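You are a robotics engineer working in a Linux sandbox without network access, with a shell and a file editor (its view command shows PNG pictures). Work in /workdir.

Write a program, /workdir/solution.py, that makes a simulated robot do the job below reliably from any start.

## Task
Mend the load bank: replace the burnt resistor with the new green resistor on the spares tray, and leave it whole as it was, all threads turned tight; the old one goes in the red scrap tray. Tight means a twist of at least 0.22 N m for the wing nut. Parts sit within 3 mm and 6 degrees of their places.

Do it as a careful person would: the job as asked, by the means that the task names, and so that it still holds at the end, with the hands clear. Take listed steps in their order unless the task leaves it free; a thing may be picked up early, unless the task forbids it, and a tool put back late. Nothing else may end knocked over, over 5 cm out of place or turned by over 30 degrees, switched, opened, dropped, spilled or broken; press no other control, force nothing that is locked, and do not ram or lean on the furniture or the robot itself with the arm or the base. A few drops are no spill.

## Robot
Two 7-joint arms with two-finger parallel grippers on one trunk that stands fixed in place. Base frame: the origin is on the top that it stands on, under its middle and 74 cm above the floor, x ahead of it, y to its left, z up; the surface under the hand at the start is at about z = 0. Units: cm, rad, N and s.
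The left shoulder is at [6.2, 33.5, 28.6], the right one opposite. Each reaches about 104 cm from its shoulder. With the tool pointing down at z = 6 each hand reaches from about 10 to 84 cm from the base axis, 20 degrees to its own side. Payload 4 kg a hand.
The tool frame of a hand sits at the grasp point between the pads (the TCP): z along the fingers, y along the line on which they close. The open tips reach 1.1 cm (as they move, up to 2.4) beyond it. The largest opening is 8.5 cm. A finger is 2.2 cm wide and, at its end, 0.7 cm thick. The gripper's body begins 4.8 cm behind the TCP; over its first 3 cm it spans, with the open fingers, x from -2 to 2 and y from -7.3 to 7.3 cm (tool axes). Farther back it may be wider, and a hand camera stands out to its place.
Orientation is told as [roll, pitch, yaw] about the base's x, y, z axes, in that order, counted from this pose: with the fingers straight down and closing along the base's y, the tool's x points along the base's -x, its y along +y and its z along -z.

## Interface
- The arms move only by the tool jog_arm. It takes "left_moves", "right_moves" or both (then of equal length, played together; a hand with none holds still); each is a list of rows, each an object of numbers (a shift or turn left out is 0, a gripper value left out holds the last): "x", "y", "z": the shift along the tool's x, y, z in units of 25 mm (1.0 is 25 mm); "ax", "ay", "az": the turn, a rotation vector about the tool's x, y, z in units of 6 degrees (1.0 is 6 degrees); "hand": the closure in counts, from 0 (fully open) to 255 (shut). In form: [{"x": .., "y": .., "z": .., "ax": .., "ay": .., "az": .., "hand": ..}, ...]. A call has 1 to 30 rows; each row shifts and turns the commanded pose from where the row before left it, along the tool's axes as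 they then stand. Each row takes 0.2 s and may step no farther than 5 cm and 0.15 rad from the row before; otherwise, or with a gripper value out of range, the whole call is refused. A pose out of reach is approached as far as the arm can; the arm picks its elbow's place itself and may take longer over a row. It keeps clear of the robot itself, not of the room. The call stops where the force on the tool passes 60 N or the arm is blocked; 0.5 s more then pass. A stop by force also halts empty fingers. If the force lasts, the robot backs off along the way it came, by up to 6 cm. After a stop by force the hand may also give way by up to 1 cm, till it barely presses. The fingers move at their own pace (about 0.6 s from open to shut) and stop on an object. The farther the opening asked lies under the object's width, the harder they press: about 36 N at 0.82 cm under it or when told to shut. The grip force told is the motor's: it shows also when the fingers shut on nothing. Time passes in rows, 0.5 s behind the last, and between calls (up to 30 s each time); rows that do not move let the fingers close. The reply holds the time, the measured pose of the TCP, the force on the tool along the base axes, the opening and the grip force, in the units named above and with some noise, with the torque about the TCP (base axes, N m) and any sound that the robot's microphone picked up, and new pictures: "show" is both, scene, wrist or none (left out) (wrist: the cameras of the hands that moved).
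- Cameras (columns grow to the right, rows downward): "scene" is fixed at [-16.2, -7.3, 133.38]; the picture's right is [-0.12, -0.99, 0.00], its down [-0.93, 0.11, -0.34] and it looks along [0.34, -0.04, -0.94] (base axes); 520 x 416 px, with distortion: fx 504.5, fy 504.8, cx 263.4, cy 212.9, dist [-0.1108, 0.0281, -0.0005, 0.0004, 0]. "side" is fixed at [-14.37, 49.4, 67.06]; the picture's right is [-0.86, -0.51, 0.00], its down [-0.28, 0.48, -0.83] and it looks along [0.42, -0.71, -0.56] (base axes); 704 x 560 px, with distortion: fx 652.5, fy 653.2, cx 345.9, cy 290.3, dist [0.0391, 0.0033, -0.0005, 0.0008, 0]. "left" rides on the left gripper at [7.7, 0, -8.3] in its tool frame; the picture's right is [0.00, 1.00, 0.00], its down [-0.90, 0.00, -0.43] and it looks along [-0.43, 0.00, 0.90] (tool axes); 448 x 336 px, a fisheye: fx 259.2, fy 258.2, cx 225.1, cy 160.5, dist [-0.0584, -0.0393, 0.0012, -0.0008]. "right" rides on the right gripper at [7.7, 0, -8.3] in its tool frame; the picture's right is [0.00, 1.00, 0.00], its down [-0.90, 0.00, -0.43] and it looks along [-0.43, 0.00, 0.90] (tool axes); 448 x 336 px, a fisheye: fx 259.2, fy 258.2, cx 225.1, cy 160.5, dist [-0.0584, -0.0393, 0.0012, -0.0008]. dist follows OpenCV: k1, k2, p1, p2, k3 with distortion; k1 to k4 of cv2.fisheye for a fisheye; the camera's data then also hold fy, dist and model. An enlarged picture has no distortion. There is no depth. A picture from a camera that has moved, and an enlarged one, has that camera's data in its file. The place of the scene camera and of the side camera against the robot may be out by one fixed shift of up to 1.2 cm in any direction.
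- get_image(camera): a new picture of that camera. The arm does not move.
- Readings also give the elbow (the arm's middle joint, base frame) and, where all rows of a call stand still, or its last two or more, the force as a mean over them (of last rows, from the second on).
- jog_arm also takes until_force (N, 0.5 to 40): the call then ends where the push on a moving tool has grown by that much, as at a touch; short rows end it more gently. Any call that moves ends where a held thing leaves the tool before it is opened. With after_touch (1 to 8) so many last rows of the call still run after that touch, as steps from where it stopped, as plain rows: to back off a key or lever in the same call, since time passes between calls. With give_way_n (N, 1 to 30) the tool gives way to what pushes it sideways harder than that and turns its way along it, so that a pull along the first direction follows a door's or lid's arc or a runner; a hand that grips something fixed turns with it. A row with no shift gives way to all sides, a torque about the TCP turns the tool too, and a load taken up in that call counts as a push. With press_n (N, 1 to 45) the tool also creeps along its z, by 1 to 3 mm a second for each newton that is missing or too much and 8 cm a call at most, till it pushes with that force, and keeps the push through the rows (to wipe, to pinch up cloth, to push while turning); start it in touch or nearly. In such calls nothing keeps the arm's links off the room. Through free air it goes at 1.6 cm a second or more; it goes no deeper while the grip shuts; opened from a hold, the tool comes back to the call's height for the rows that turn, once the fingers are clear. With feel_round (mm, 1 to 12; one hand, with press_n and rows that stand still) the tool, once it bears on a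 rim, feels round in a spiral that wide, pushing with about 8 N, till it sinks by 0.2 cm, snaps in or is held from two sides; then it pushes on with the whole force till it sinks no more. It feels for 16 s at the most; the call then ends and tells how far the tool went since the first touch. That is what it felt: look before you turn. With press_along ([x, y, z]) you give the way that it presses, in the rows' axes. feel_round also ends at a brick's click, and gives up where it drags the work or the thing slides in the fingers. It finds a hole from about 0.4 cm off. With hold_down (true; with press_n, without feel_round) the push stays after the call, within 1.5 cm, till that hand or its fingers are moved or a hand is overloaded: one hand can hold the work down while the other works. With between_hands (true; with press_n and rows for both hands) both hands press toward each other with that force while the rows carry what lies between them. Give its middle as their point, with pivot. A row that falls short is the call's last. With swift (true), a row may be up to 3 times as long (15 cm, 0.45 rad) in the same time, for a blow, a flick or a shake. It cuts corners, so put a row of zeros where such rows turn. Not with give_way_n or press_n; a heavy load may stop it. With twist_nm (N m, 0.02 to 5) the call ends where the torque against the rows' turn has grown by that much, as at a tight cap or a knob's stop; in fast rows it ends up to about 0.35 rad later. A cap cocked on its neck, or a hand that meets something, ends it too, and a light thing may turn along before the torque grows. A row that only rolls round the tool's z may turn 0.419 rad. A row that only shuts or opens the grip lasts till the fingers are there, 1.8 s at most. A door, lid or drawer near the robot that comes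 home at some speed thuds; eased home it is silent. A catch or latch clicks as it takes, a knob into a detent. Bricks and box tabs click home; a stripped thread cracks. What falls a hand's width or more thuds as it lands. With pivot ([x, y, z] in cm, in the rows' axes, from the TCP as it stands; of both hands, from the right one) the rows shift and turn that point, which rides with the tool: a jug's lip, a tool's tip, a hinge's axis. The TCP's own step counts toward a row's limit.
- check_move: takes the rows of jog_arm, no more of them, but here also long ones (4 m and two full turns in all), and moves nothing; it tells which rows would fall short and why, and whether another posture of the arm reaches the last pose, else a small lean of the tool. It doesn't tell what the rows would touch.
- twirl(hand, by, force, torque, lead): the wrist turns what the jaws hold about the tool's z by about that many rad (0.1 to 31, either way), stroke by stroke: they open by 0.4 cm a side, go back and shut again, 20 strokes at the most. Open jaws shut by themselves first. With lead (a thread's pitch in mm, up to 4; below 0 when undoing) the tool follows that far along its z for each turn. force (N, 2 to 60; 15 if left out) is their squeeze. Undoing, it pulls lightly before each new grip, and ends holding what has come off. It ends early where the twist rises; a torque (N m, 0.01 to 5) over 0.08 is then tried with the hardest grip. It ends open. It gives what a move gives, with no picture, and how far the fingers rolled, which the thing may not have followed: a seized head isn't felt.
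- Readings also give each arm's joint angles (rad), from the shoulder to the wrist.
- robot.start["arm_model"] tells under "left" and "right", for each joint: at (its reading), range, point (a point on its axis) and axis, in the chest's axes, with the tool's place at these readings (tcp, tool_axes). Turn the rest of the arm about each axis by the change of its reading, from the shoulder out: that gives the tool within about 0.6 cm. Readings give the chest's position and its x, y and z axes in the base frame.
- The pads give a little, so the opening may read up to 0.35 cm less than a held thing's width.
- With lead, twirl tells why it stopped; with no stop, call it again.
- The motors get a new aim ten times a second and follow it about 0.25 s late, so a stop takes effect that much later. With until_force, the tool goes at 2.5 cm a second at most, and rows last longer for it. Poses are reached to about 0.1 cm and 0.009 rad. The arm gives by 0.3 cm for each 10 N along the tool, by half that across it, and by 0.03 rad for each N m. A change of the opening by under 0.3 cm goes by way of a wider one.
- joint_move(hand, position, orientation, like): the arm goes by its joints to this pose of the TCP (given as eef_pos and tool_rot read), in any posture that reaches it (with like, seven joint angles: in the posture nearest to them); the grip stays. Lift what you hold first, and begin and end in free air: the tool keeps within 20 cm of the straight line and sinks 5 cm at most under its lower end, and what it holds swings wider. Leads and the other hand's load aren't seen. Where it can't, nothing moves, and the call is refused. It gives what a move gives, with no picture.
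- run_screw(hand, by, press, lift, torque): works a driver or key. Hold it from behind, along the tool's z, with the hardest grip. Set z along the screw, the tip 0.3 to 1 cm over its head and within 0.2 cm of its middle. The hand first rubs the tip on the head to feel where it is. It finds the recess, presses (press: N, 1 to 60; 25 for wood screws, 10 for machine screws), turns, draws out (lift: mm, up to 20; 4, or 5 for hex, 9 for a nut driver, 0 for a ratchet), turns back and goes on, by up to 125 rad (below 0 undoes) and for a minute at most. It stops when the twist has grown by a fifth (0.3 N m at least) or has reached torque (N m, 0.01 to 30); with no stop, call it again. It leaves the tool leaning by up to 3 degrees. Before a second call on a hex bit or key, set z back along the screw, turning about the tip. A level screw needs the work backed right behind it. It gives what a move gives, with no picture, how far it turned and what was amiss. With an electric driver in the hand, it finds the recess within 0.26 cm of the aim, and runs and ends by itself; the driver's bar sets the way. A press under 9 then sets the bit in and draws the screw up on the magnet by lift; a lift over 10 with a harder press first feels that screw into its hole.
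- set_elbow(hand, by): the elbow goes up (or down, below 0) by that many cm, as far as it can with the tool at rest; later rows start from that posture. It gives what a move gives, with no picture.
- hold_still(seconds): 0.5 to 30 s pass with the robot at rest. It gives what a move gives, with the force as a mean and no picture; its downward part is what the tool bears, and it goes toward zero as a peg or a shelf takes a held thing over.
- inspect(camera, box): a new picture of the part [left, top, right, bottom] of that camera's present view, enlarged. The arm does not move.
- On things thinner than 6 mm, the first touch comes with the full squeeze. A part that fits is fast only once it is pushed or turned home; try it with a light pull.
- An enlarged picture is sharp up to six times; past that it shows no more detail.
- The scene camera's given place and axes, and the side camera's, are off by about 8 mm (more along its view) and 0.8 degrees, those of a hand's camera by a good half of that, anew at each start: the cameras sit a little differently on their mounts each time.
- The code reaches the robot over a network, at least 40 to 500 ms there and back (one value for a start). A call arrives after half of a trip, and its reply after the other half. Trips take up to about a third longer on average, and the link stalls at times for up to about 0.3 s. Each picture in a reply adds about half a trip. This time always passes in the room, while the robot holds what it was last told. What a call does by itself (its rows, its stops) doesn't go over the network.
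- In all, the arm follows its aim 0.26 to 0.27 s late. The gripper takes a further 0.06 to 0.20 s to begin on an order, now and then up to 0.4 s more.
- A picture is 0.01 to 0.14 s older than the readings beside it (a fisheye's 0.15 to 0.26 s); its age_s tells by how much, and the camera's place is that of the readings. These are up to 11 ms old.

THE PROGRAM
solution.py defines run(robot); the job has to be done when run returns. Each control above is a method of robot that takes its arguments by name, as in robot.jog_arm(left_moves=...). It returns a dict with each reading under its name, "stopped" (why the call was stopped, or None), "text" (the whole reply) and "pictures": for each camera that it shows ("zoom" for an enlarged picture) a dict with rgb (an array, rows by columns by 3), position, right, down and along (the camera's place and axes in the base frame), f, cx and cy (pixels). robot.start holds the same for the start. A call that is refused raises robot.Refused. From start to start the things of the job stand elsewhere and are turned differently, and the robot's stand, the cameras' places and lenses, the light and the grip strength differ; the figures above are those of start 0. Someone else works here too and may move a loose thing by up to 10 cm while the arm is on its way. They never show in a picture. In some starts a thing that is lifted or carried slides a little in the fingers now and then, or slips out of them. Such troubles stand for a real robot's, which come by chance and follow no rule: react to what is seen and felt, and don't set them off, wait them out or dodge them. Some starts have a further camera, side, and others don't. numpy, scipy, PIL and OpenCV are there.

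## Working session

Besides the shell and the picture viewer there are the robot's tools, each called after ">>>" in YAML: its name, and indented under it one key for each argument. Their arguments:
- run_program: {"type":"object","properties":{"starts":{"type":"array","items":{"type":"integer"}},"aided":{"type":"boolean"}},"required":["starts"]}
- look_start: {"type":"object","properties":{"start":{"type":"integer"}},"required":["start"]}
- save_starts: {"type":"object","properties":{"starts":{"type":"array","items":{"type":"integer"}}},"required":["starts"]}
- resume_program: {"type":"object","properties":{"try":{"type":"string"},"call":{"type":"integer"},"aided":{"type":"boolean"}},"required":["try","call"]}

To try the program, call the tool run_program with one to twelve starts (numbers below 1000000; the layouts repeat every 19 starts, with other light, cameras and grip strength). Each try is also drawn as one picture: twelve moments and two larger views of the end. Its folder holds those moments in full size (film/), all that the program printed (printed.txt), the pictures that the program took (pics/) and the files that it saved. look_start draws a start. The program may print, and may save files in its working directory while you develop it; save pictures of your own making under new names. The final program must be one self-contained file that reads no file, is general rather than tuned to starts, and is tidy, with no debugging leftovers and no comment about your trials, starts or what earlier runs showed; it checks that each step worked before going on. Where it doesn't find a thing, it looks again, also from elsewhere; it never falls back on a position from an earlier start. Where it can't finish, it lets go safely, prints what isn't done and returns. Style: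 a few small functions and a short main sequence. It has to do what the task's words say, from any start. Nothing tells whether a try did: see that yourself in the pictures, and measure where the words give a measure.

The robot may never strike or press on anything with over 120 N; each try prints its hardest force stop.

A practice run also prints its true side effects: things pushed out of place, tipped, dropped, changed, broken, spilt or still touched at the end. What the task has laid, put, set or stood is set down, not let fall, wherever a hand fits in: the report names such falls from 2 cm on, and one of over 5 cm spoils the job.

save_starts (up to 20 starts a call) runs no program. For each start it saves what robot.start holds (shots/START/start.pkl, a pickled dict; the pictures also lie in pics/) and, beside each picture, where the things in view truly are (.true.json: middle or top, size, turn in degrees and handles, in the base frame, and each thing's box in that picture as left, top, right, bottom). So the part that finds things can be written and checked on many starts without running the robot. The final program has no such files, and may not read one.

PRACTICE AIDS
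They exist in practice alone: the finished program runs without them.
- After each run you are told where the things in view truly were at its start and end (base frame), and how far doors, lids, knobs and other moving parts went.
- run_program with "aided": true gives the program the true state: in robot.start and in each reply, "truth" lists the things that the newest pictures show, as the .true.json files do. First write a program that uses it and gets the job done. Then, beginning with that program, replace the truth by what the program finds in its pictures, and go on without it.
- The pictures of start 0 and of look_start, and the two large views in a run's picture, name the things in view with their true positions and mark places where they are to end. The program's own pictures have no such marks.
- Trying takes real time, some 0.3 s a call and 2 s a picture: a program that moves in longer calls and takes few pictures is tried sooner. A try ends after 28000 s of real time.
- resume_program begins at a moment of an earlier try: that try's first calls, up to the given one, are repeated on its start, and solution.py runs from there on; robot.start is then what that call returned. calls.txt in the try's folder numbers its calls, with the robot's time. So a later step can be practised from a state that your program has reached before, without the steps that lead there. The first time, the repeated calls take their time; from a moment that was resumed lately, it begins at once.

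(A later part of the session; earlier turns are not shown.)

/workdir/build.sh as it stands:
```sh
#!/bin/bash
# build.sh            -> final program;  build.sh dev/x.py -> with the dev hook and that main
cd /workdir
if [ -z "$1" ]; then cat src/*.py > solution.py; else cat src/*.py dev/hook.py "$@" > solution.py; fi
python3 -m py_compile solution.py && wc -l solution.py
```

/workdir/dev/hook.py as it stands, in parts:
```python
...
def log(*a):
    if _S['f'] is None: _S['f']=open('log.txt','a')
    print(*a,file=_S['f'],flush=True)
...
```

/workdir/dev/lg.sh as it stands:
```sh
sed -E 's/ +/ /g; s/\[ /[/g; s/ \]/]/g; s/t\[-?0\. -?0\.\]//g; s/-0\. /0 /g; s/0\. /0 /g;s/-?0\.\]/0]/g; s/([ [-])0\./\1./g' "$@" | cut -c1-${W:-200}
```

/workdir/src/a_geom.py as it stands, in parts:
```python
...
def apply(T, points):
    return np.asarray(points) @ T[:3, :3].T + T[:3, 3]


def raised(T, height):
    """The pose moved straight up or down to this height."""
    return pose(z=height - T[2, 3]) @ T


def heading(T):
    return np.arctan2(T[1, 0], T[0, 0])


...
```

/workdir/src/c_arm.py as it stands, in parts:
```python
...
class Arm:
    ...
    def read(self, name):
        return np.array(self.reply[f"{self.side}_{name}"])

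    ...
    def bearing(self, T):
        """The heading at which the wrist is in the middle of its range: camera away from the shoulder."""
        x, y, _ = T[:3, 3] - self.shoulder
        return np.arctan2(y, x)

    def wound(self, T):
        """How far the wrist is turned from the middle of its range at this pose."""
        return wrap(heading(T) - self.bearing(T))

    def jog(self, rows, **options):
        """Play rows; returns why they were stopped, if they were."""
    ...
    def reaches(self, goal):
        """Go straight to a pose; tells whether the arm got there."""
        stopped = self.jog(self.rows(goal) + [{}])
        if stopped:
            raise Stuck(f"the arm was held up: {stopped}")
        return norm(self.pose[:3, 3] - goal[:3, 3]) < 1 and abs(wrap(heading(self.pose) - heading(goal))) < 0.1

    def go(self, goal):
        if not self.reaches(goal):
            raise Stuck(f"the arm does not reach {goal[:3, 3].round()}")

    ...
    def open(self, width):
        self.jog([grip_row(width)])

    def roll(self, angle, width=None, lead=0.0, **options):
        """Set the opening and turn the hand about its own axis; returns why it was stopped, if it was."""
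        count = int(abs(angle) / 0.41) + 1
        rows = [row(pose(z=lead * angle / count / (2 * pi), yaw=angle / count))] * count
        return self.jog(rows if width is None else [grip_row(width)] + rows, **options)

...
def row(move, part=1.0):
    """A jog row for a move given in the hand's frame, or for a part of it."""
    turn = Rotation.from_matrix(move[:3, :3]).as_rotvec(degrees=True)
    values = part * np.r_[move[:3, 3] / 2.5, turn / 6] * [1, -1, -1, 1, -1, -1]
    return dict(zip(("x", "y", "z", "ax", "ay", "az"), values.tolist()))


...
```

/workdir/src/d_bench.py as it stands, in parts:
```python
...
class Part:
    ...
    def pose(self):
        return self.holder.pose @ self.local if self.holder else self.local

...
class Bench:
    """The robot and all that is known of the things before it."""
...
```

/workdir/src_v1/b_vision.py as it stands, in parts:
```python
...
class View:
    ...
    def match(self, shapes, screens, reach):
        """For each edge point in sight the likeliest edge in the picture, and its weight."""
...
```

View /workdir/view/a.png

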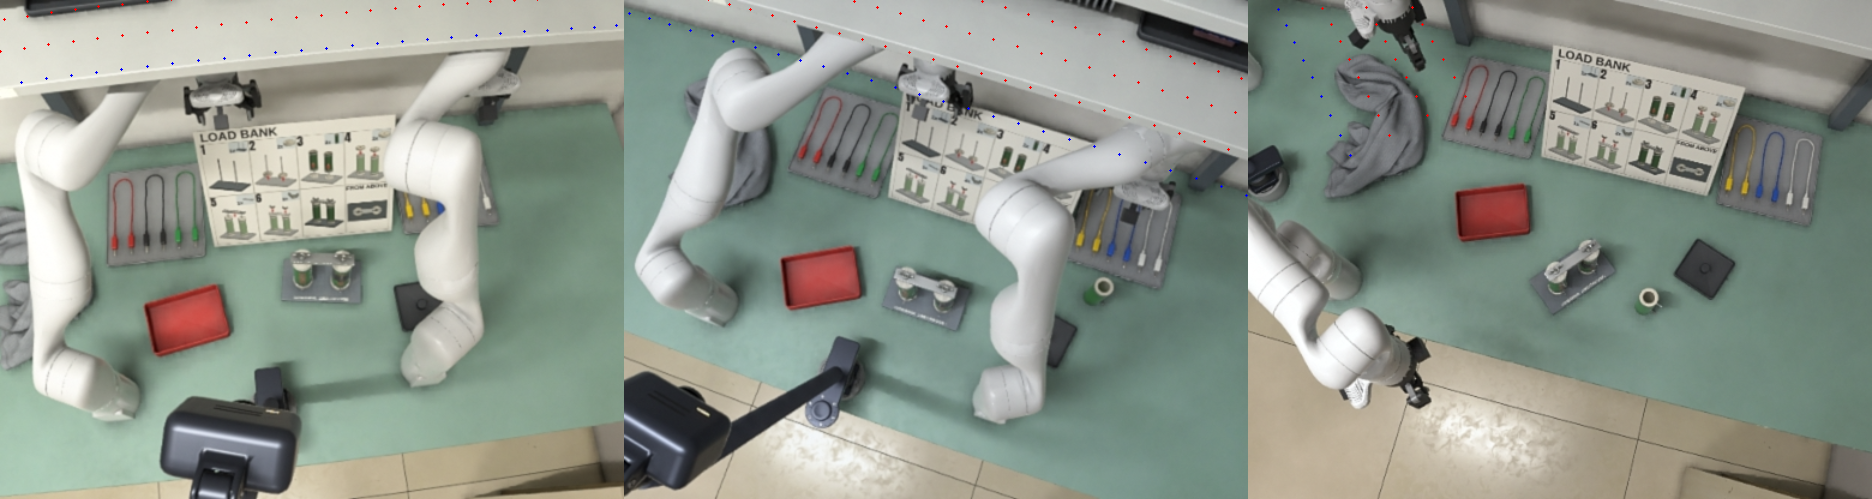

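```bash
cd /workdir; cat > dev/exp3.py <<'E'
def J(a,tag=''): log(f"{a.reply['t']:.0f}",tag,a.pose[:3,3].round(1),'J',a.read('joint angles'),'E',a.read('elbow').round(),'OUT' if 'out of reach' in a.reply['text'] else '',a.reply['stopped'] or '')
def JM(a,G):
    like=[a.bearing(G),0,0,1.8,0,1.3,a.wound(G)]
    rot=Rotation.from_matrix((G@pose(yaw=pi))[:3,:3]).as_euler('xyz')
    try: a.reply=a.robot.joint_move(hand='right',position=G[:3,3].tolist(),orientation=rot.tolist(),like=list(map(float,like))); J(a,'jm')
    except a.robot.Refused as e: log('refused',e)
def run(robot):
    b=Bench(robot); a=b.arm; J(a,'start')
    b.idle.jog([row(inv(b.idle.pose) @ pose(30, 50, 33, heading(b.idle.pose)), 1 / 20)] * 20)
    a.go(raised(a.pose,31))
    def P(r,bg,z,w=0): return pose(*apply(pose(*a.shoulder[:2],0,bg),[r,0,z]),bg+w)
    JM(a,P(30,.7,31)); log(a.reply['text'][-250:])
    k=int(robot.start['right_eef_pos'][2])%2
    for r,bg in (((17.5,.86),(26,.65)),((22,1.1),(32,1.0)))[k]:
        a.reaches(P(r,bg,23)); J(a,f'cart r{r}')
        JM(a,P(r,bg,23)); a.roll(-pi/2)
        for i in range(3):
            a.roll(pi); J(a,'ccw'); a.roll(-pi); J(a,'cw')
        a.reply=robot.set_elbow(hand='right',by=30); J(a,'elbow')
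        a.reaches(P(42,.9,23)); J(a,'cart out')
        a.reaches(P(52,1.27,30)); J(a,'cart tray')
        JM(a,P(30,.7,31))
E
./build.sh dev/exp3.py
```

```text
1231 solution.py
```

>>> run_program:
  starts: [0,11]

```text
start 0: the program ran to its end; ended at 86 s after 29 calls; force stops 0; side effects: none; picture: runs/018_start0/film.png
truly, at the start (base frame, cm): load bank base middle [27.6, -13.7, 8.4], turned -99.0 degrees; ceramic bush middle [28.3, -9.5, 2.2], turned -99.0 degrees; green resistor middle [27.6, -9.4, 7.9], turned -99.0 degrees; ceramic bush middle [28.3, -9.5, 13.6], turned -99.0 degrees; ceramic bush middle [27.0, -17.8, 2.2], turned -99.0 degrees; green resistor middle [12.4, -42.9, 5.5], turned -81.0 degrees; ceramic bush middle [27.0, -17.8, 13.6], turned -99.0 degrees; clamp bar middle [27.6, -13.7, 15.0], turned -99.0 degrees; wing nut middle [28.3, -9.5, 16.4], turned -99.0 degrees; wing nut middle [27.0, -17.8, 16.4], turned -99.0 degrees; burnt resistor middle [26.3, -17.7, 7.9], turned -99.0 degrees; red scrap tray inside top [21.7, 17.3, 0.5], turned -80.0 degrees; load bank leaflet middle [48.3, -10.9, 13.3], turned -91.0 degrees; green patch lead middle [52.7, 16.6, 0.8]; green banana plug middle [42.2, 14.6, 1.2], turned -90.0 degrees; green banana plug middle [42.2, 18.6, 1.2], turned -90.0 degrees
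truly, at the end (base frame, cm): load bank base middle [27.6, -13.7, 8.4], turned -99.0 degrees; ceramic bush middle [28.3, -9.5, 2.2], turned -99.0 degrees; green resistor middle [27.6, -9.4, 7.9], turned -99.0 degrees; ceramic bush middle [28.3, -9.5, 13.6], turned -99.0 degrees; ceramic bush middle [27.0, -17.8, 2.2], turned -99.0 degrees; green resistor middle [12.4, -42.9, 5.5], turned -81.0 degrees; ceramic bush middle [27.0, -17.8, 13.6], turned -99.0 degrees; clamp bar middle [27.6, -13.7, 15.0], turned -99.0 degrees; wing nut middle [28.3, -9.5, 16.4], turned -99.0 degrees; wing nut middle [27.0, -17.8, 16.4], turned -99.0 degrees; burnt resistor middle [26.3, -17.7, 7.9], turned -99.0 degrees; red scrap tray inside top [21.7, 17.3, 0.5], turned -80.0 degrees; load bank leaflet middle [48.3, -10.9, 13.3], turned -91.0 degrees; grey t-shirt middle [35.9, 51.0, 2.9]; red banana plug middle [42.2, 33.8, 1.2], turned -90.0 degrees; spares tray middle [19.4, -35.4, 1.1], turned -88.0 degrees

start 11: the program ran to its end; ended at 93 s after 29 calls; force stops 0; side effects: none; picture: runs/018_start11/film.png
truly, at the start (base frame, cm): load bank base middle [21.2, -14.3, 8.4], turned -57.0 degrees; ceramic bush middle [18.9, -10.8, 2.2], turned -57.0 degrees; green resistor middle [18.3, -11.1, 7.9], turned -57.0 degrees; ceramic bush middle [18.9, -10.8, 13.6], turned -57.0 degrees; ceramic bush middle [23.5, -17.8, 2.2], turned -57.0 degrees; green resistor middle [12.9, -41.7, 5.5], turned -13.0 degrees; ceramic bush middle [23.5, -17.8, 13.6], turned -57.0 degrees; clamp bar middle [21.2, -14.3, 15.0], turned -57.0 degrees; wing nut middle [18.9, -10.8, 16.4], turned -57.0 degrees; wing nut middle [23.5, -17.8, 16.4], turned -57.0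 degrees; burnt resistor middle [22.9, -18.2, 7.9], turned -57.0 degrees; red scrap tray inside top [20.8, 9.6, 0.5], turned -122.0 degrees; load bank leaflet middle [53.0, -16.0, 13.3], turned -90.0 degrees; green banana plug middle [47.2, 9.6, 1.2], turned -90.0 degrees; green patch lead middle [57.7, 11.6, 0.8]; green banana plug middle [47.2, 13.6, 1.2], turned -90.0 degrees
truly, at the end (base frame, cm): load bank base middle [21.2, -14.3, 8.4], turned -57.0 degrees; ceramic bush middle [18.9, -10.8, 2.2], turned -57.0 degrees; green resistor middle [18.3, -11.1, 7.9], turned -57.0 degrees; ceramic bush middle [18.9, -10.8, 13.6], turned -57.0 degrees; ceramic bush middle [23.5, -17.8, 2.2], turned -57.0 degrees; green resistor middle [12.9, -41.7, 5.5], turned -13.0 degrees; ceramic bush middle [23.5, -17.8, 13.6], turned -57.0 degrees; clamp bar middle [21.2, -14.3, 15.0], turned -57.0 degrees; wing nut middle [18.9, -10.8, 16.4], turned -57.0 degrees; wing nut middle [23.5, -17.8, 16.4], turned -57.0 degrees; burnt resistor middle [22.9, -18.2, 7.9], turned -57.0 degrees; red scrap tray inside top [20.8, 9.6, 0.5], turned -122.0 degrees; grey t-shirt middle [40.9, 46.0, 2.9]; load bank leaflet middle [53.0, -16.0, 13.3], turned -90.0 degrees; red scrap tray middle [20.8, 9.6, 1.8], turned -122.0 degrees; spares tray middle [25.1, -38.6, 1.1], turned -73.0 degrees
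```

```bash
cd /workdir; for s in 0 11; do W=140 dev/lg.sh runs/018_start$s/log.txt | grep -v jog | grep -v -E '^(right|chest|left|h:)' ; done
```

```text
0 start [45.5 -42.1 38.4] J [.59 .35 1.2 1.39 -.32 1.62 -2.57] E [19. -26. 68.] 
16 jm [29. -13.6 31.] J [.88 -.01 .18 1.86 0 1.29 0] E [6. -34. 71.] 
3]
17 cart r17.5 [17.6 -19.7 23.1] J [.93 -.24 .06 2.32 .02 1.06 -.02] E [0 -41. 70] 
19 jm [17.5 -19.7 23.] J [.41 -.25 -.33 2.32 -.09 1.06 .17] E [-4. -37. 69.] 
24 ccw [17.4 -19.8 23.] J [1.54 -.3 .51 2.34 .16 1.07 1.31] E [6. -45. 69.] 
27 cw [17.4 -19.6 23.] J [-.55 -.49 -.86 2.3 -.39 1.2 -.83] E [-12. -23. 66.] 
30 ccw [17.5 -19.8 22.9] J [1.47 -.29 .46 2.34 .14 1.06 1.34] E [5. -45. 69.] 
33 cw [17.4 -19.7 23.] J [-.54 -.48 -.85 2.3 -.38 1.2 -.82] E [-11. -24. 66.] 
36 ccw [17.4 -19.7 23.] J [1.45 -.28 .45 2.33 .14 1.07 1.35] E [5. -44. 69.] 
39 cw [17.4 -19.7 23.] J [-.57 -.5 -.86 2.3 -.4 1.21 -.79] E [-12. -22. 65.] 
41 elbow [17.4 -19.7 23.] J [.04 -.29 -.59 2.31 -.18 1.08 -1.24] E [-6. -34. 69.] OUT 
44 cart out [32. 0 23.] J [.33 .47 -.83 1.68 .37 1.16 -.36] E [24. -28. 66.] 
46 cart tray [21.6 16.6 30] J [.83 .65 -.87 1.17 .48 1.51 -.35] E [24. -15. 62.] 
49 jm [29. -13.7 31.] J [.61 -.01 -.08 1.86 0 1.28 .01] E [6. -34. 71.] 
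50 cart r26 [26.6 -17.4 22.8] J [.58 -.01 -.07 2.15 0 1.01 .01] E [6. -34. 71.] 
52 jm [26.7 -17.3 22.9] J [.58 -.01 -.07 2.14 0 1.01 .01] E [6. -34. 70] 
58 ccw [26.7 -17.2 23.] J [.54 -.01 -.11 2.14 0 1.01 1.58] E [6. -34. 71.] 
62 cw [26.6 -17.4 23.] J [.48 -.02 -.16 2.15 0 1. -1.57] E [6. -34. 71.] 
66 ccw [26.7 -17.2 23.] J [.49 -.01 -.16 2.14 0 1.01 1.57] E [6. -34. 71.] 
69 cw [26.6 -17.3 23.] J [.44 -.01 -.2 2.15 0 1. -1.56] E [5. -34. 71.] 
73 ccw [26.7 -17.2 22.9] J [.44 -.01 -.2 2.14 0 1. 1.58] E [6. -34. 70] 
77 cw [26.8 -17.2 23.] J [.41 -.01 -.23 2.14 0 1.01 -1.56] E [6. -34. 71.] 
78 elbow [26.8 -17.2 23.] J [.41 -.01 -.23 2.14 0 1.01 -1.56] E [6. -34. 70] OUT 
82 cart out [32. -.1 23.] J [.51 .39 -.53 1.69 .21 1.12 -.2] E [20 -26. 67.] 
84 cart tray [21.4 16.9 29.8] J [.96 .6 -.6 1.16 .33 1.48 -.24] E [20 -14. 64.] 
86 jm [28.9 -13.7 31.] J [.63 -.01 -.06 1.86 0 1.29 .01] E [6. -33. 71.] 
0 start [30.1 -34.8 40.9] J [-1.02 -.23 -.68 1.67 -.14 1.65 -2.81] E [1. -25. 70] 
17 jm [29. -13.7 31.] J [.37 .01 -.33 1.84 0 1.29 .01] E [6. -34. 71.] 

19 cart r17.5 [17.3 -19.7 22.9] J [.4 -.25 -.34 2.32 -.09 1.06 .17] E [-3. -37. 69.] 
20 jm [17.4 -19.8 22.9] J [.4 -.24 -.34 2.32 -.09 1.06 .17] E [-3. -37. 69.] 
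26 ccw [17.4 -19.8 23.] J [1.54 -.3 .51 2.34 .16 1.07 1.3] E [6. -45. 69.] 
29 cw [17.4 -19.8 23.] J [-.55 -.49 -.85 2.3 -.39 1.2 -.81] E [-11. -23. 66.] 
32 ccw [17.4 -19.8 22.9] J [1.44 -.28 .44 2.34 .13 1.06 1.35] E [5. -44. 69.] 
35 cw [17.5 -19.7 23.] J [-.58 -.51 -.86 2.3 -.4 1.21 -.78] E [-12. -22. 65.] 
38 ccw [17.5 -19.8 23.] J [1.37 -.27 .39 2.34 .12 1.06 1.38] E [4. -44. 69.] 
42 cw [17.4 -19.8 23.] J [-.57 -.5 -.86 2.3 -.4 1.21 -.78] E [-12. -22. 65.] 
44 elbow [17.4 -19.7 23.] J [.03 -.29 -.6 2.31 -.18 1.08 -1.23] E [-6. -34. 69.] OUT 
48 cart out [32.2 -.1 23.] J [.32 .47 -.84 1.68 .38 1.16 -.36] E [24. -28. 66.] 
50 cart tray [21.3 16.6 29.9] J [.83 .66 -.88 1.18 .49 1.52 -.35] E [23. -15. 62.] 
53 jm [29. -13.7 31.] J [.62 0 -.07 1.85 0 1.29 .01] E [6. -34. 71.] 
54 cart r26 [26.6 -17.3 23.] J [.59 -.01 -.06 2.14 0 1.02 0] E [6. -34. 71.] 
56 jm [26.7 -17.3 23.] J [.59 -.01 -.06 2.14 0 1.02 .01] E [6. -34. 71.] 
63 ccw [26.7 -17.3 23.] J [.55 -.01 -.09 2.15 0 1.01 1.58] E [6. -34. 71.] 
67 cw [26.7 -17.3 23.] J [.49 -.01 -.15 2.14 0 1.01 -1.57] E [6. -34. 71.] 
71 ccw [26.7 -17.2 22.9] J [.49 -.01 -.15 2.14 0 1.01 1.58] E [6. -34. 71.] 
75 cw [26.6 -17.4 23.] J [.45 -.01 -.19 2.15 0 1.01 -1.56] E [6. -34. 71.] 
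79 ccw [26.7 -17.3 23.] J [.46 -.01 -.18 2.14 0 1.01 1.59] E [6. -34. 71.] 
83 cw [26.7 -17.3 23.] J [.41 -.01 -.23 2.14 0 1.01 -1.56] E [6. -34. 71.] 
84 elbow [26.7 -17.3 23.] J [.41 -.01 -.23 2.14 0 1.01 -1.56] E [6. -34. 71.] OUT 
88 cart out [32.1 0 23.] J [.54 .39 -.49 1.69 .2 1.12 -.2] E [20 -25. 68.] 
90 cart tray [21.3 16.6 30] J [.96 .58 -.58 1.18 .31 1.47 -.23] E [19. -14. 64.] 
93 jm [28.9 -13.7 31.] J [.62 -.01 -.07 1.86 0 1.28 0] E [6. -33. 71.] 
```

```bash
cd /workdir; f(){ W=$3 dev/lg.sh runs/017_start$1/log.txt | grep -v ' fit ' | sed -E "s/\{'until_force': [0-9.]+\}/uf/; s/Mz=[^ ]+ //; s/cpu.*//; s/ load bank \[[^y]*y[^ ]* t0//; s/\(right hand\)//" | grep -m1 -B$2 -A$4 STUCK; }; echo 58; f 58 7 230 5; echo 62; f 62 5 140 5;  echo 69; f 69 5 140 5
```

```text
58
248.3 > lift wing nut
 250.4 rjog7 uf [22.82 -15.97 22.07] y98.9 t[-.1 .1] F=[-.1 -.3 .2] w=1.39 
250.4 > park wing nut
 255.7 rjog4 [34.09 -12.1 21.9] y82.7 t[.3 .1] F=[.7 -.2 0] w=1.39 
 true sight_held wing nut [34.1, -12.0, 20.3] y84.0 t0
255.7 = sight_held wing nut -> None at [34.1 -12.1 19.4] y84.4 t[.2 0] d [-.04 -.02 -.02] y1.9 t[0 .1] local [0 -.02 -2.5] y1.7 t[-.1 .1] 
 259.3 rjog38 uf [34.03 -11.99 18.44] y82.3 t[.4 .1] F=[-.2 .1 .6] w=0.28 stopped in row 9 : the held thing left the tool; the commanded pose is now the ['heard: thud']
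259.3 STUCK in lower wing nut: the part slipped out of the fingers wing nut [22.8, -7.5, 16.4] y-90.0 t0
259.3 > recover 
 260.6 rjog1 [34.02 -12. 18.41] y82.3 t[.4 .1] F=[-.2 -.4 .3] w=4.57 
 263.3 rjog10 uf [34.01 -12.04 23.06] y82.2 t[.3 .1] F=[0 -.2 0] w=4.57 
263.3 > set_aside wing nut
263.3 > grasp wing nut
62
608.0 = examine clamp bar -> True at [35.58 1.49 0] y-84.8  d [.03 -.04 0] y-.0  
 619.0 rjog41 uf [35.57 1.49 2.4] y95.1 t[.2 .1] F=[.2 .3 -.4] w=4.17 
 621.3 settle 2.3s miss [.01 -.05 -.06] F=[.1 -.2 -.2]
 622.8 rjog1 [35.59 1.45 2.49] y95.1 t[.1 .1] F=[.1 .9 .2] w=1.15 
 624.2 rjog1 [35.57 1.46 2.59] y95.1 t[.1 .1] F=[-.4 .3 -.1] w=4.16 
624.2 STUCK in grasp clamp bar: the fingers do not hold the clamp bar clamp bar [39.4, -7.6, .5] y-87.0 t0 load bank [26.8, -5.0, 8.4] y-67.
624.2 > recover 
 625.7 rjog1 [35.57 1.46 2.58] y95.1 t[.1 .1] F=[-.1 .2 -.4] w=4.57 
 635.4 rjog41 uf [35.59 1.46 23.] y95.1 t[.1 0] F=[.6 .3 .8] w=4.57 
635.4 > install clamp bar
635.4 > grasp clamp bar
69
549.6 = examine ceramic bush -> True at [36.94 -59.97 0] y-42.1  d [0 .01 0] y-.0  
 560.0 rjog41 uf [36.95 -60.28 2.85] y-87.0 t[0 .1] F=[.6 .1 0] w=6.25 
 564.3 settle 4.3s miss [-.01 -.03 -.05] F=[.1 .7 .1]
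 565.6 rjog1 [36.93 -60 2.75] y-87.0 t[0 -.4] F=[-.6 0 -.5] w=3.44 
 566.9 rjog1 [36.93 -60 2.75] y-87.0 t[0 -.4] F=[-.4 .4 .4] w=6.26 
566.9 STUCK in grasp ceramic bush: the fingers do not hold the ceramic bush ceramic b [34.3, -53.0, .9] y-48.0 t180 load bank [53.7, -59.7, 
566.9 > recover 
 567.7 rjog1 [36.93 -60 2.75] y-87.0 t[0 -.4] F=[-.4 -.3 0] w=6.26 
 577.3 rjog41 uf [36.82 -60.08 22.89] y-87.0 t[-.1 -.3] F=[.7 1. -.5] w=6.26 
577.3 > install ceramic bush
577.3 > grasp ceramic bush
```

```bash
cd /workdir; python3 - <<'E'
import re,glob,numpy as np
for f in sorted(glob.glob('runs/017_*/log.txt')):
    s=f.split('start')[1][:2]; L=open(f).read().split('\n'); out=[]
    for i,l in enumerate(L):
        m=re.match(r'([\d.]+) = sight_held (\w+ \w+).* d \[(.*?)\] y(\S+) t\[(.*?)\]',l)
        if m:
            d=np.array(m[3].split(),float); t=np.array(m[5].split(),float); seen=[x for x in L[i-3:i] if 'fit' in x][-1].split('seen ')[1][:4]
            if abs(d).max()>.15 or abs(float(m[4]))>2.5 or abs(t).max()>.8 or float(seen)<.62: out.append(f"{m[1][:-2]} {m[2].split()[1]} {d} y{m[4]} t{t} s{seen}")
    fr=[l for l in L if 'FR' in l]; tw=[l.split()[1] for l in L if l.startswith('  twist')]
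    print(s,'|'.join(out),'FR',len(fr),'twists',tw)
E
grep -h -A1 '   FR' runs/017_*/log.txt | sed -E "s/\{'press_n.*\]\}//" | W=260 dev/lg.sh | head -8; W=150 dev/lg.sh runs/017_start73/log.txt | grep -v ' fit ' | awk '/> tighten/{c++} c==1' | grep -E 'jog|twist|true' | sed -E 's/rjog//; s/t\[[^]]*\] //; s/\[[0-9. -]* ([0-9.]+)\] y/\1 y/' | head -24
```

```text
57  FR 0 twists []
58  FR 0 twists []
59  FR 0 twists []
60  FR 0 twists []
62 224 nut [-0.05 -0.06 -0.02] y3.9 t[0.1 0.1] s0.81 FR 0 twists ['0.190', '0.255', '0.273', '0.365', '0.155', '0.185', '0.135', '0.182', '0.185', '0.302', '0.292', '0.302', '0.232', '0.275', '0.365', '0.452']
64 701 nut [-0.06 -0.17 -0.  ] y-0.0 t[ 0.3 -0.1] s0.89 FR 4 twists ['0.193', '0.220', '0.278', '0.333', '0.115', '0.155', '0.142', '0.205', '0.207', '0.230', '0.282', '0.268', '0.245', '0.258', '0.347', '0.412']
68 519 resistor [ 0.16  0.08 -0.  ] y0.0 t[-0.5  0. ] s0.65 FR 0 twists []
69  FR 2 twists ['0.258', '0.270', '0.320', '0.415', '0.173', '0.205', '0.158', '0.217', '0.268', '0.238', '0.277', '0.320', '0.298', '0.307', '0.323', '0.530']
71 638 bush [0.08 0.1  0.11] y-0.1 t[0. 1.] s0.77 FR 4 twists ['0.195', '0.203', '0.260', '0.290', '0.348', '0.160', '0.225', '0.193', '0.185', '0.232', '0.168', '0.265', '0.260', '0.295', '0.320', '0.273', '0.325', '0.427']
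72 394 bar [ 0.1   0.02 -0.1 ] y0.1 t[-0.9 -0. ] s0.87 FR 2 twists ['0.153', '0.185', '0.203', '0.290', '0.400', '0.172', '0.290', '0.255', '0.253', '0.273', '0.318', '0.285', '0.325', '0.445']
73 468 bush [-0.1  -0.07 -0.08] y-0.1 t[-1.1 -0.7] s0.47|514 resistor [-0.05 -0.06 -0.07] y-2.1 t[ 0.7 -0.3] s0.59|681 nut [-0.03 -0.06 -0.02] y9.0 t[ 0.5 -0.6] s0.69 FR 2 twists ['0.185', '0.205', '0.242', '0.285', '0.355', '0.182', '0.195', '0.213', '0.307', '0.217', '0.288', '0.230', '0.220', '0.300', '0.323', '0.483']
75  FR 0 twists []
 FR ["right joints allow a turn about the tool's z of: [2.094, -3.84]", 'the right tool went since the first touch: [-.14, -.01, .02]', 'hardest press of base, trunk or arm so far: 49 N', 'stopped in row 2 (right hand): it sank and bears again, or is held from
 615.5 rjog2 [14.49 -16.22 15.52] y15.3 t[-.5 0] F=[.9 -1.3 .3] Mz=-.02 w=4.24 stopped in row 2 (right hand): it sank and bears again, or is held from two sides; the com 
--
 FR ["right joints allow a turn about the tool's z of: [2.967, -3.142]", 'the right tool went since the first touch: [.15, -.18, .04]', 'hardest press of base, trunk or arm so far: 49 N', 'stopped in row 2 (right hand): it sank and bears again, or is held from
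 672.8 rjog2 [16.73 -12.67 17.03] y58.2 t[-1. -1.4] F=[3.6 -2. -.1] Mz=0.2 w=2.2 stopped in row 2 (right hand): it sank and bears again, or is held from two sides; the com 
--
 FR ["right joints allow a turn about the tool's z of: [2.967, -3.142]", 'the right tool went since the first touch: [.06, -.04, -.54]', 'hardest press of base, trunk or arm so far: 49 N', 'stopped in row 2 (right hand): it sank and bears again, or is held fro
 711.4 rjog2 [19. -8.94 18.63] y59.1 t[-.8 0] F=[.9 -.1 .5] Mz=0.04 w=1.42 stopped in row 2 (right hand): it sank and bears again, or is held from two sides; the com 
 798.2 1 17.9 y-13.2 F=[.3 .1 .1] Mz=-.03 w=4.58 
 802.7 5 {'until_force': 4.0} 18.07 y20.0 F=[.3 -1.5 .2] Mz=-.02 w=4.58 
 804.1 2 18.1 y19.9  F=[-1.6 -1.1 7.3] Mz=0.0 w=1.41 
 807.7 1 18.02 y-7.1 F=[-1.4 .9 7.2] Mz=0.24 w=1.3 
 808.6 1 18.02 y-13.9 F=[-.4 1.9 5.8] Mz=0.26 w=1.3 
 809.5 1 18.02 y-20.8 F=[-1.8 2.4 5.4] Mz=0.35 w=1.3 
 twist .185 wound -76.2
 815.0 1 18.01 y-27.5 F=[-1.5 2. 7.] Mz=0.36 w=1.31 
 twist .205 wound -82.9
 820.5 1 17.99 y-34.3 F=[-.1 2.4 2.9] Mz=0.54 w=1.33 
 twist .242 wound -89.6
 826.2 1 17.98 y-41.1  F=[1.2 2.8 4.] Mz=0.54 w=1.33 
 twist .285 wound -96.4
 831.8 1 17.98 y-47.7 F=[-.6 2.6 3.5] Mz=0.59 w=1.33 
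 twist .355 wound -103.0
 837.7 1 17.85 y-49.0  F=[0 .3 -.6] Mz=-.01 w=4.6 
 839.0 3 23.01 y-49.0  F=[0 -.2 -.6] Mz=-.01 w=4.6 
 true tighten wing nut [20.6, -12.0, 16.4] y155.0 t0 load bank [16.8, -13.9, 8.4] y-154.0 t0
 839.8 1 23.01 y-49.0  F=[-.5 -.6 -.5] Mz=-.01 w=4.6 
 842.8 11 23.08 y28.1 F=[.5 .5 -.3] Mz=0.02 w=4.6 
 853.6 41 {'until_force': 4.0} 2.54 y27.6 F=[-.4 0 -.1] Mz=0.0 w=4.6 
 858.1 1 2.6 y28.0 F=[-.6 .3 .5] Mz=0.04 w=1.41 
 true grasp wing nut [31.2, -19.5, .9] y-152.0 t1 load bank [16.8, -13.9, 8.4] y-154.0 t0
 859.8 5 {'until_force': 7} 5.12 y28.1 F=[.5 .2 -.1] Mz=-.01 w=1.41 
```

```bash
cd /workdir && ls && wc -l src/*.py && cat build.sh && cat src/a_geom.py src/b_vision.py
```

```text
__pycache__
build.sh
dev
pics
runs
shots
solution.py
src
src_v1
start0
view
  133 src/a_geom.py
  186 src/b_vision.py
  163 src/c_arm.py
  161 src/d_bench.py
  198 src/e_find.py
  284 src/f_work.py
 1125 total
#!/bin/bash
# build.sh            -> final program;  build.sh dev/x.py -> with the dev hook and that main
cd /workdir
if [ -z "$1" ]; then cat src/*.py > solution.py; else cat src/*.py dev/hook.py "$@" > solution.py; fi
python3 -m py_compile solution.py && wc -l solution.py
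"""Mend the load bank with the right arm, guided by its hand camera and by touch."""
import dataclasses
import functools
import itertools

import cv2
import numpy as np
from numpy import cos, pi, sin
from numpy.linalg import inv, norm
from scipy.optimize import least_squares
from scipy.spatial.transform import Rotation


# ---------------------------------------------------------------- poses (4 x 4, cm and rad)

def nudge(vector):
    """The pose for a shift and a rotation vector."""
    T = np.eye(4)
    T[:3, 3] = vector[:3]
    T[:3, :3] = Rotation.from_rotvec(vector[3:]).as_matrix()
    return T


def pose(x=0.0, y=0.0, z=0.0, yaw=0.0, pitch=0.0):
    return nudge([x, y, z, 0, 0, yaw]) @ nudge([0, 0, 0, 0, pitch, 0])


def apply(T, points):
    return np.asarray(points) @ T[:3, :3].T + T[:3, 3]


def raised(T, height):
    """The pose moved straight up or down to this height."""
    return pose(z=height - T[2, 3]) @ T


def heading(T):
    return np.arctan2(T[1, 0], T[0, 0])


def wrap(angle, period=2 * pi):
    return (angle + period / 2) % period - period / 2


def apart(A, B):
    return norm(A[:2, 3] - B[:2, 3])


def unit(vectors):
    return vectors / (norm(vectors, axis=-1, keepdims=True) + 1e-9)


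# ---------------------------------------------------------------- shapes of the parts

def box(size, x=0.0, y=0.0, z=0.0, pitch=0.0):
    return "box", pose(x, y, z, pitch=pitch) @ np.diag([*np.divide(size, 2), 1])


def drum(radius, low, high, x=0.0):
    return "drum", pose(x, 0, (low + high) / 2) @ np.diag([radius, radius, (high - low) / 2, 1])


def ring(radius, z, x=0.0):
    return "ring", pose(x, 0, z) @ np.diag([radius, radius, 1, 1])


def placed(shapes, T):
    return [(kind, T @ S) for kind, S in shapes]


RODS = (-4.2, 4.2)
ROD_TOP, THREAD_START, BAR_TOP, SPIGOT_TOP, LEAD = 16.8, 16.1, 15.5, 3.1, 0.1
BUSH = [drum(2.2, 0.7, 1.8), drum(1.2, 0, 0.7), ring(0.42, 1.8)]
STUD = [drum(0.3, 1.3, ROD_TOP - 0.1), ring(0.2, ROD_TOP)] + placed(BUSH, pose(z=SPIGOT_TOP, pitch=pi))
BASE = [box((17.9, 9.92, 1.15), z=0.575)] + [shape for x in RODS for shape in placed(STUD, pose(x))]
TUBE = [drum(2.0, 0, 11), ring(1.295, 10.88)]
LUGS = [box((1.4, 0.17, 0.8), 2.7, 0, z) for z in (0.95, 10.05)]
BAR = [box((13.2, 2.2, 1.0), z=0.5)] + [ring(0.42, 1.0, x) for x in RODS]
NUT = [drum(0.695, 0, 0.95), ring(0.39, 0.95)] + [box((1.5, 0.33, 0.72), s * 1.08, 0, 0.98, -s * 0.97) for s in (-1, 1)]
TRAY = [wall for s in (-1, 1) for wall in (box((17, 0.5, 3.5), 0, s * 5.75, 1.75), box((0.5, 11, 3.5), s * 8.25, 0, 1.75))]

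CORNERS = np.array(list(itertools.product((-1, 1), repeat=3)))
BOX_EDGES = [(a, b) for a, b in itertools.combinations(CORNERS, 2) if (a != b).sum() == 1]


def outline(shapes, eye, step):
    """Points on the edges of the shapes as seen from the eye, and the edges' directions."""
    points, ways = [], []
    for kind, S in shapes:
        lines = list(BOX_EDGES) if kind == "box" else []
        if kind != "box":
            a = np.linspace(0, 2 * pi, max(12, int(2 * pi * norm(S[:3, 0]) / step)), endpoint=False)
            for z in (1, -1) if kind == "drum" else (0,):
                points.append(apply(S, np.c_[cos(a), sin(a), np.full(len(a), z)]))
                ways.append(np.c_[-sin(a), cos(a), 0 * a] @ S[:3, :3].T)
        x, y, _ = apply(inv(S), eye)
        if kind == "drum" and np.hypot(x, y) > 1.5:
            for a in np.arctan2(y, x) + np.array([-1, 1]) * np.arccos(1 / np.hypot(x, y)):
                lines.append(([cos(a), sin(a), -1], [cos(a), sin(a), 1]))
        for a, b in (apply(S, line) for line in lines):
            count = int(round(norm(b - a) / step))
            points.append(a + np.outer((np.arange(count) + 0.5) / max(count, 1), b - a))
            ways.append(np.tile(b - a, (count, 1)))
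    return np.vstack(points), unit(np.vstack(ways))


def hidden(points, eye, shapes):
    """Which points lie behind or inside the shapes, seen from the eye."""
    out = np.zeros(len(points), bool)
    for kind, S in shapes:
        if kind == "ring":
            continue
        to_unit = inv(S @ np.diag([*(1 - 0.015 / norm(S[:3, :3], axis=0)), 1]))
        p = apply(to_unit, points)
        d = apply(to_unit, eye) - p + 1e-9
        enter, leave = np.sort([(-1 - p) / d, (1 - p) / d], axis=0)
        enter, leave = np.maximum(enter.max(1), 0), np.minimum(leave.min(1), 1)
        if kind == "drum":
            a, b, c = (d[:, :2] ** 2).sum(1), (p * d)[:, :2].sum(1), (p[:, :2] ** 2).sum(1) - 1
            root = np.sqrt(np.maximum(b * b - a * c, 0))
            enter, leave = np.maximum(enter, (-b - root) / a), np.minimum(leave, (root - b) / a)
        out |= enter < leave
    return out


def gaps(points, shapes):
    """Each point's distance from the room that the shapes sweep as they come down along their z."""
    out = np.full(len(points), np.inf)
    for _, S in shapes:
        p = apply(inv(S), points)
        beyond = np.maximum(np.c_[np.abs(p[:, :2]), -p[:, 2]] - 1, 0)
        out = np.minimum(out, norm(beyond * norm(S[:3, :3], axis=0), axis=1))
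    return out


# ---------------------------------------------------------------- seeing

def sample(image, uv):
    """The image's values at these pixel places; zero outside it."""
    flat = np.ascontiguousarray(uv, np.float32).reshape(-1, 1, 2)
    parts = [cv2.remap(image, flat[i:i + 30000], None, cv2.INTER_LINEAR) for i in range(0, len(flat), 30000)]
    return np.concatenate(parts).reshape(uv.shape[:-1] + image.shape[2:])


class View:
    """A picture with its camera; for the hand camera also the tool's pose and the fingers."""

    def __init__(self, picture, tool=np.eye(4), fingers=(), mount=np.eye(4)):
        self.lens, self.tool, self.fingers, self.mount = picture, tool, list(fingers), mount
        self.told = np.eye(4)
        self.told[:3] = np.array([picture[key] for key in ("right", "down", "along", "position")]).T
        self.light = np.log(cv2.GaussianBlur(picture["rgb"].astype(np.float32), (0, 0), 0.8) + 20)
        gx, gy = (cv2.Sobel(self.light, -1, *order, scale=1 / 8) for order in ((1, 0), (0, 1)))
        self.grain = np.dstack([(gx * gx - gy * gy).mean(2), (2 * gx * gy).mean(2)])
        self.grain /= np.sqrt(norm(self.grain, axis=2, keepdims=True)) + 1e-9
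        self.faint = max(2.5 * np.median(norm(self.grain, axis=2)), 0.008)

    def colours(self):
        """Masks of the colours that matter, judged against the mat; "any" is what the hand leaves in sight."""
        light = np.log(cv2.GaussianBlur(self.lens["rgb"].astype(np.float32), (0, 0), 1.0) + 5)
        tint, level = light[..., [0, 2]] - light[..., [1]], light[..., 1]
        votes, *bins = np.histogram2d(*tint.reshape(-1, 2).T, 50, [(-0.4, 0.1)] * 2,
                                      weights=((level > 4) * np.clip(-tint.mean(2), 0, 0.12) ** 3).ravel())
        peak = np.unravel_index(cv2.GaussianBlur(votes, (0, 0), 1.5).argmax(), votes.shape)
        tint -= [bins[0][peak[0]] + 0.005, bins[1][peak[1]] + 0.005]
        mat = (norm(tint, axis=2) < 0.08) & (level > 3.4)
        red, green = tint[..., 0] > 0.7, (tint[..., 0] < 0.05) & (tint[..., 1] < -0.15)
        grey, level = ~(mat | red | green), level - np.median(level[mat])
        sight = (light.max(2) > 2.8).astype(np.float32)
        for shape in self.fingers:
            corners = self.project(outline([shape], self.camera()[:3, 3], 0.5)[0])
            cv2.fillConvexPoly(sight, cv2.convexHull(np.clip(corners, -2000, 2000).astype(np.int32)), 0)
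        masks = dict(any=1, mat=mat, red=red, not_red=~red, green=green, grey=grey,
                     dark=grey & (level < 0.05), pale=grey & (level > -0.2))
        return {name: mask * sight for name, mask in masks.items()}

    def camera(self, mount=None):
        return self.tool @ (self.mount if mount is None else mount) @ inv(self.tool) @ self.told

    def project(self, points, mount=None):
        lens = self.lens
        x, y, z = np.moveaxis(apply(inv(self.camera(mount)), points), -1, 0)
        k, r = lens.get("dist", np.zeros(4)), np.hypot(x, y) + 1e-9
        if lens.get("model") == "fisheye":
            a = np.minimum(np.arctan2(r, z), 1.3)
            bent = a * (1 + k[0] * a ** 2 + k[1] * a ** 4 + k[2] * a ** 6 + k[3] * a ** 8)
        else:
            a = r / np.maximum(z, r / 2)
            bent = a * (1 + k[0] * a ** 2 + k[1] * a ** 4)
        return np.stack([lens["f"] * bent * x / r + lens["cx"],
                         lens.get("fy", lens["f"]) * bent * y / r + lens["cy"]], -1)

    def within(self, uv):
        return np.all((uv > 3) & (uv < np.array(self.light.shape[1::-1]) - 4), -1)

    def scale(self, points):
        """Pixels per cm at these points."""
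        return self.lens["f"] / norm(points - self.camera()[:3, 3], axis=-1)

    def edges(self, shapes, screens, step):
        """The shapes' edge points in sight: places, pixels, normals in the picture, pixels per cm."""
        eye = self.camera()[:3, 3]
        points, ways = outline(shapes, eye, step)
        uv = self.project(points)
        along = self.project(points + 0.01 * ways) - uv
        scale = self.scale(points)
        keep = self.within(uv) & (norm(along, axis=1) > 0.003 * scale)
        keep &= ~hidden(points, eye, shapes + screens + self.fingers)
        return points[keep], uv[keep], unit(along[keep])[:, ::-1] * [1, -1], scale[keep]

    def match(self, shapes, screens, reach):
        """For each edge point in sight the likeliest edge in the picture, and its weight."""
        points, uv, normal, scale = self.edges(shapes, screens, min(6 / self.scale(shapes[0][1][:3, 3]), 0.3))
        if not len(points):
            return points, uv, normal, scale, scale
        spread = np.maximum(reach * scale, 1.2)
        grid = np.linspace(-2.5, 2.5, int(min(20 * spread.max(), 300)) | 1)
        places = uv[:, None] + (spread[:, None] * grid)[..., None] * normal[:, None]
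        strength = np.maximum((sample(self.grain, places) * doubled(normal)[:, None]).sum(-1), 0)
        peak = (strength > np.roll(strength, 1, 1)) & (strength >= np.roll(strength, -1, 1))
        peak[:, [0, -1]] = False
        weight = peak * strength ** 2 / (strength ** 2 + self.faint ** 2)
        best = np.arange(len(uv)), (weight * strength ** 0.3 * np.exp(-grid ** 2 / 2)).argmax(1)
        return points, places[best], normal, spread, weight[best]


def doubled(normal):
    """Directions with twice the angle, so that an edge's two signs count alike."""
    x, y = normal.T
    return np.c_[x * x - y * y, 2 * x * y]


def fit(shapes, T, views, slack, screens=(), reach=0.3, calibrate=False):
    """Refine a pose on the pictures' edges; slack is how far each of its six freedoms may be out.

    Returns the pose and the share of its outline that is seen. With calibrate the hand
    camera's mount is solved for as well.
    """
    slack = np.r_[slack, [0.5] * 3 + [0.02] * 3 if calibrate else [0] * 6]
    free, mount, x = np.eye(12)[slack > 0] * slack, views[0].mount, np.zeros((slack > 0).sum())
    for reach in np.geomspace(reach, 0.025, 6):
        now = T @ nudge((x @ free)[:6])
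        found = [view.match(placed(shapes, now), list(screens), reach) for view in views]

        def misses(x):
            moved, aim = T @ nudge((x @ free)[:6]) @ inv(now), mount @ nudge((x @ free)[6:])
            return [((view.project(apply(moved, points), aim) - uv) * normal).sum(1) / spread
                    for view, (points, uv, normal, spread, _) in zip(views, found)]

        def residuals(x):
            miss = 2 * np.concatenate(misses(x))
            return np.r_[x, trust * np.sign(miss) * np.sqrt(np.log1p(miss ** 2))]

        weight = np.concatenate([f[4] for f in found])
        trust = np.concatenate([f[4] * np.sqrt(40 / max(len(f[4]), 40)) for f in found])
        x = least_squares(residuals, x, max_nfev=8).x
        for view in views:
            view.mount = mount @ nudge((x @ free)[6:])
    seen = weight * (np.abs(np.concatenate(misses(x))) < 1)
    return T @ nudge((x @ free)[:6]), seen.sum() / max(len(seen), 20)


def lattice(half_x, half_y, pitch, z=0.0):
    x, y = (np.arange(-(half // pitch), half // pitch + 1) * pitch for half in (half_x, half_y))
    return np.array([(a, b, z) for a in x for b in y])


def border(half_x, half_y, z=0.0):
    return np.array([(half_x * a, half_y * b, z) for a, b, _ in lattice(1, 1, 0.5) if max(abs(a), abs(b)) == 1])


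def circle(radius, z, x=0.0):
    return np.array([(x + radius * cos(a), radius * sin(a), z) for a in np.arange(8) * pi / 4])


def share(views, colour, points, screens=None):
    """The share of the points (last but one axis) in sight that show this colour."""
    hits, seen = 0, 0.1 * points.shape[-2]
    for view in views:
        uv = view.project(points)
        if screens:
            uv[hidden(points, view.camera()[:3, 3], screens)] = -9
        hits, seen = hits + sample(view.colours[colour], uv).sum(-1), seen + sample(view.colours["any"], uv).sum(-1)
    return hits / seen


def peaks(scores, places, spacing, count):
    """The (row, column) of the highest scores whose places (columns) lie apart."""
    for _ in range(count):
        i, j = np.unravel_index(scores.argmax(), scores.shape)
        yield i, j
        scores[:, norm(places - places[j], axis=1) < spacing] = -np.inf


def spot(cues, views, places, turns=(0,), count=1):
    """The poses at these places where a thing's colours are met best, each with its score (0 to 1)."""
    scores = np.array([np.prod([share(views, colour, apply(pose(yaw=turn), points) + places[:, None])
                                for colour, points in cues], 0) for turn in turns])
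    return [(scores[i, j] ** (1 / len(cues)), pose(*places[j], turns[i])) for i, j in peaks(scores, places, 6, count)]


def search(shapes, T, views, span, turns=(0,), screens=(), count=3):
    """The poses within span of T, turned by one of the turns, that lie best on the pictures' edges."""
    size = max(norm(S[:3, :3], axis=0).max() for _, S in shapes)
    scales = [view.scale(T[:3, 3]) for view in views]
    pitch = max(span / 40, 0.08, 1 / max(scales))
    shifts = lattice(span, span, pitch)
    poses = [pose(*T[:3, 3], turn) @ pose(*-T[:3, 3]) @ T for turn in turns]
    scores = np.zeros((len(poses), len(shifts)))
    for view, scale in zip(views, scales):
        field = view.grain / (norm(view.grain, axis=2, keepdims=True) + 2 * view.faint)
        field = cv2.GaussianBlur(field, (0, 0), max(0.6 * pitch * scale, 0.7))
        for score, P in zip(scores, poses):
            points, _, normal, _ = view.edges(placed(shapes, P), list(screens), size / 7)
            if len(points):
                values = sample(field, view.project(points + shifts[:, None])) * doubled(normal)
                score += values.sum((1, 2)) / np.sqrt(len(points))
    return [pose(*shifts[j]) @ poses[i] for i, j in peaks(scores, shifts, 3 * pitch, count)]
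```

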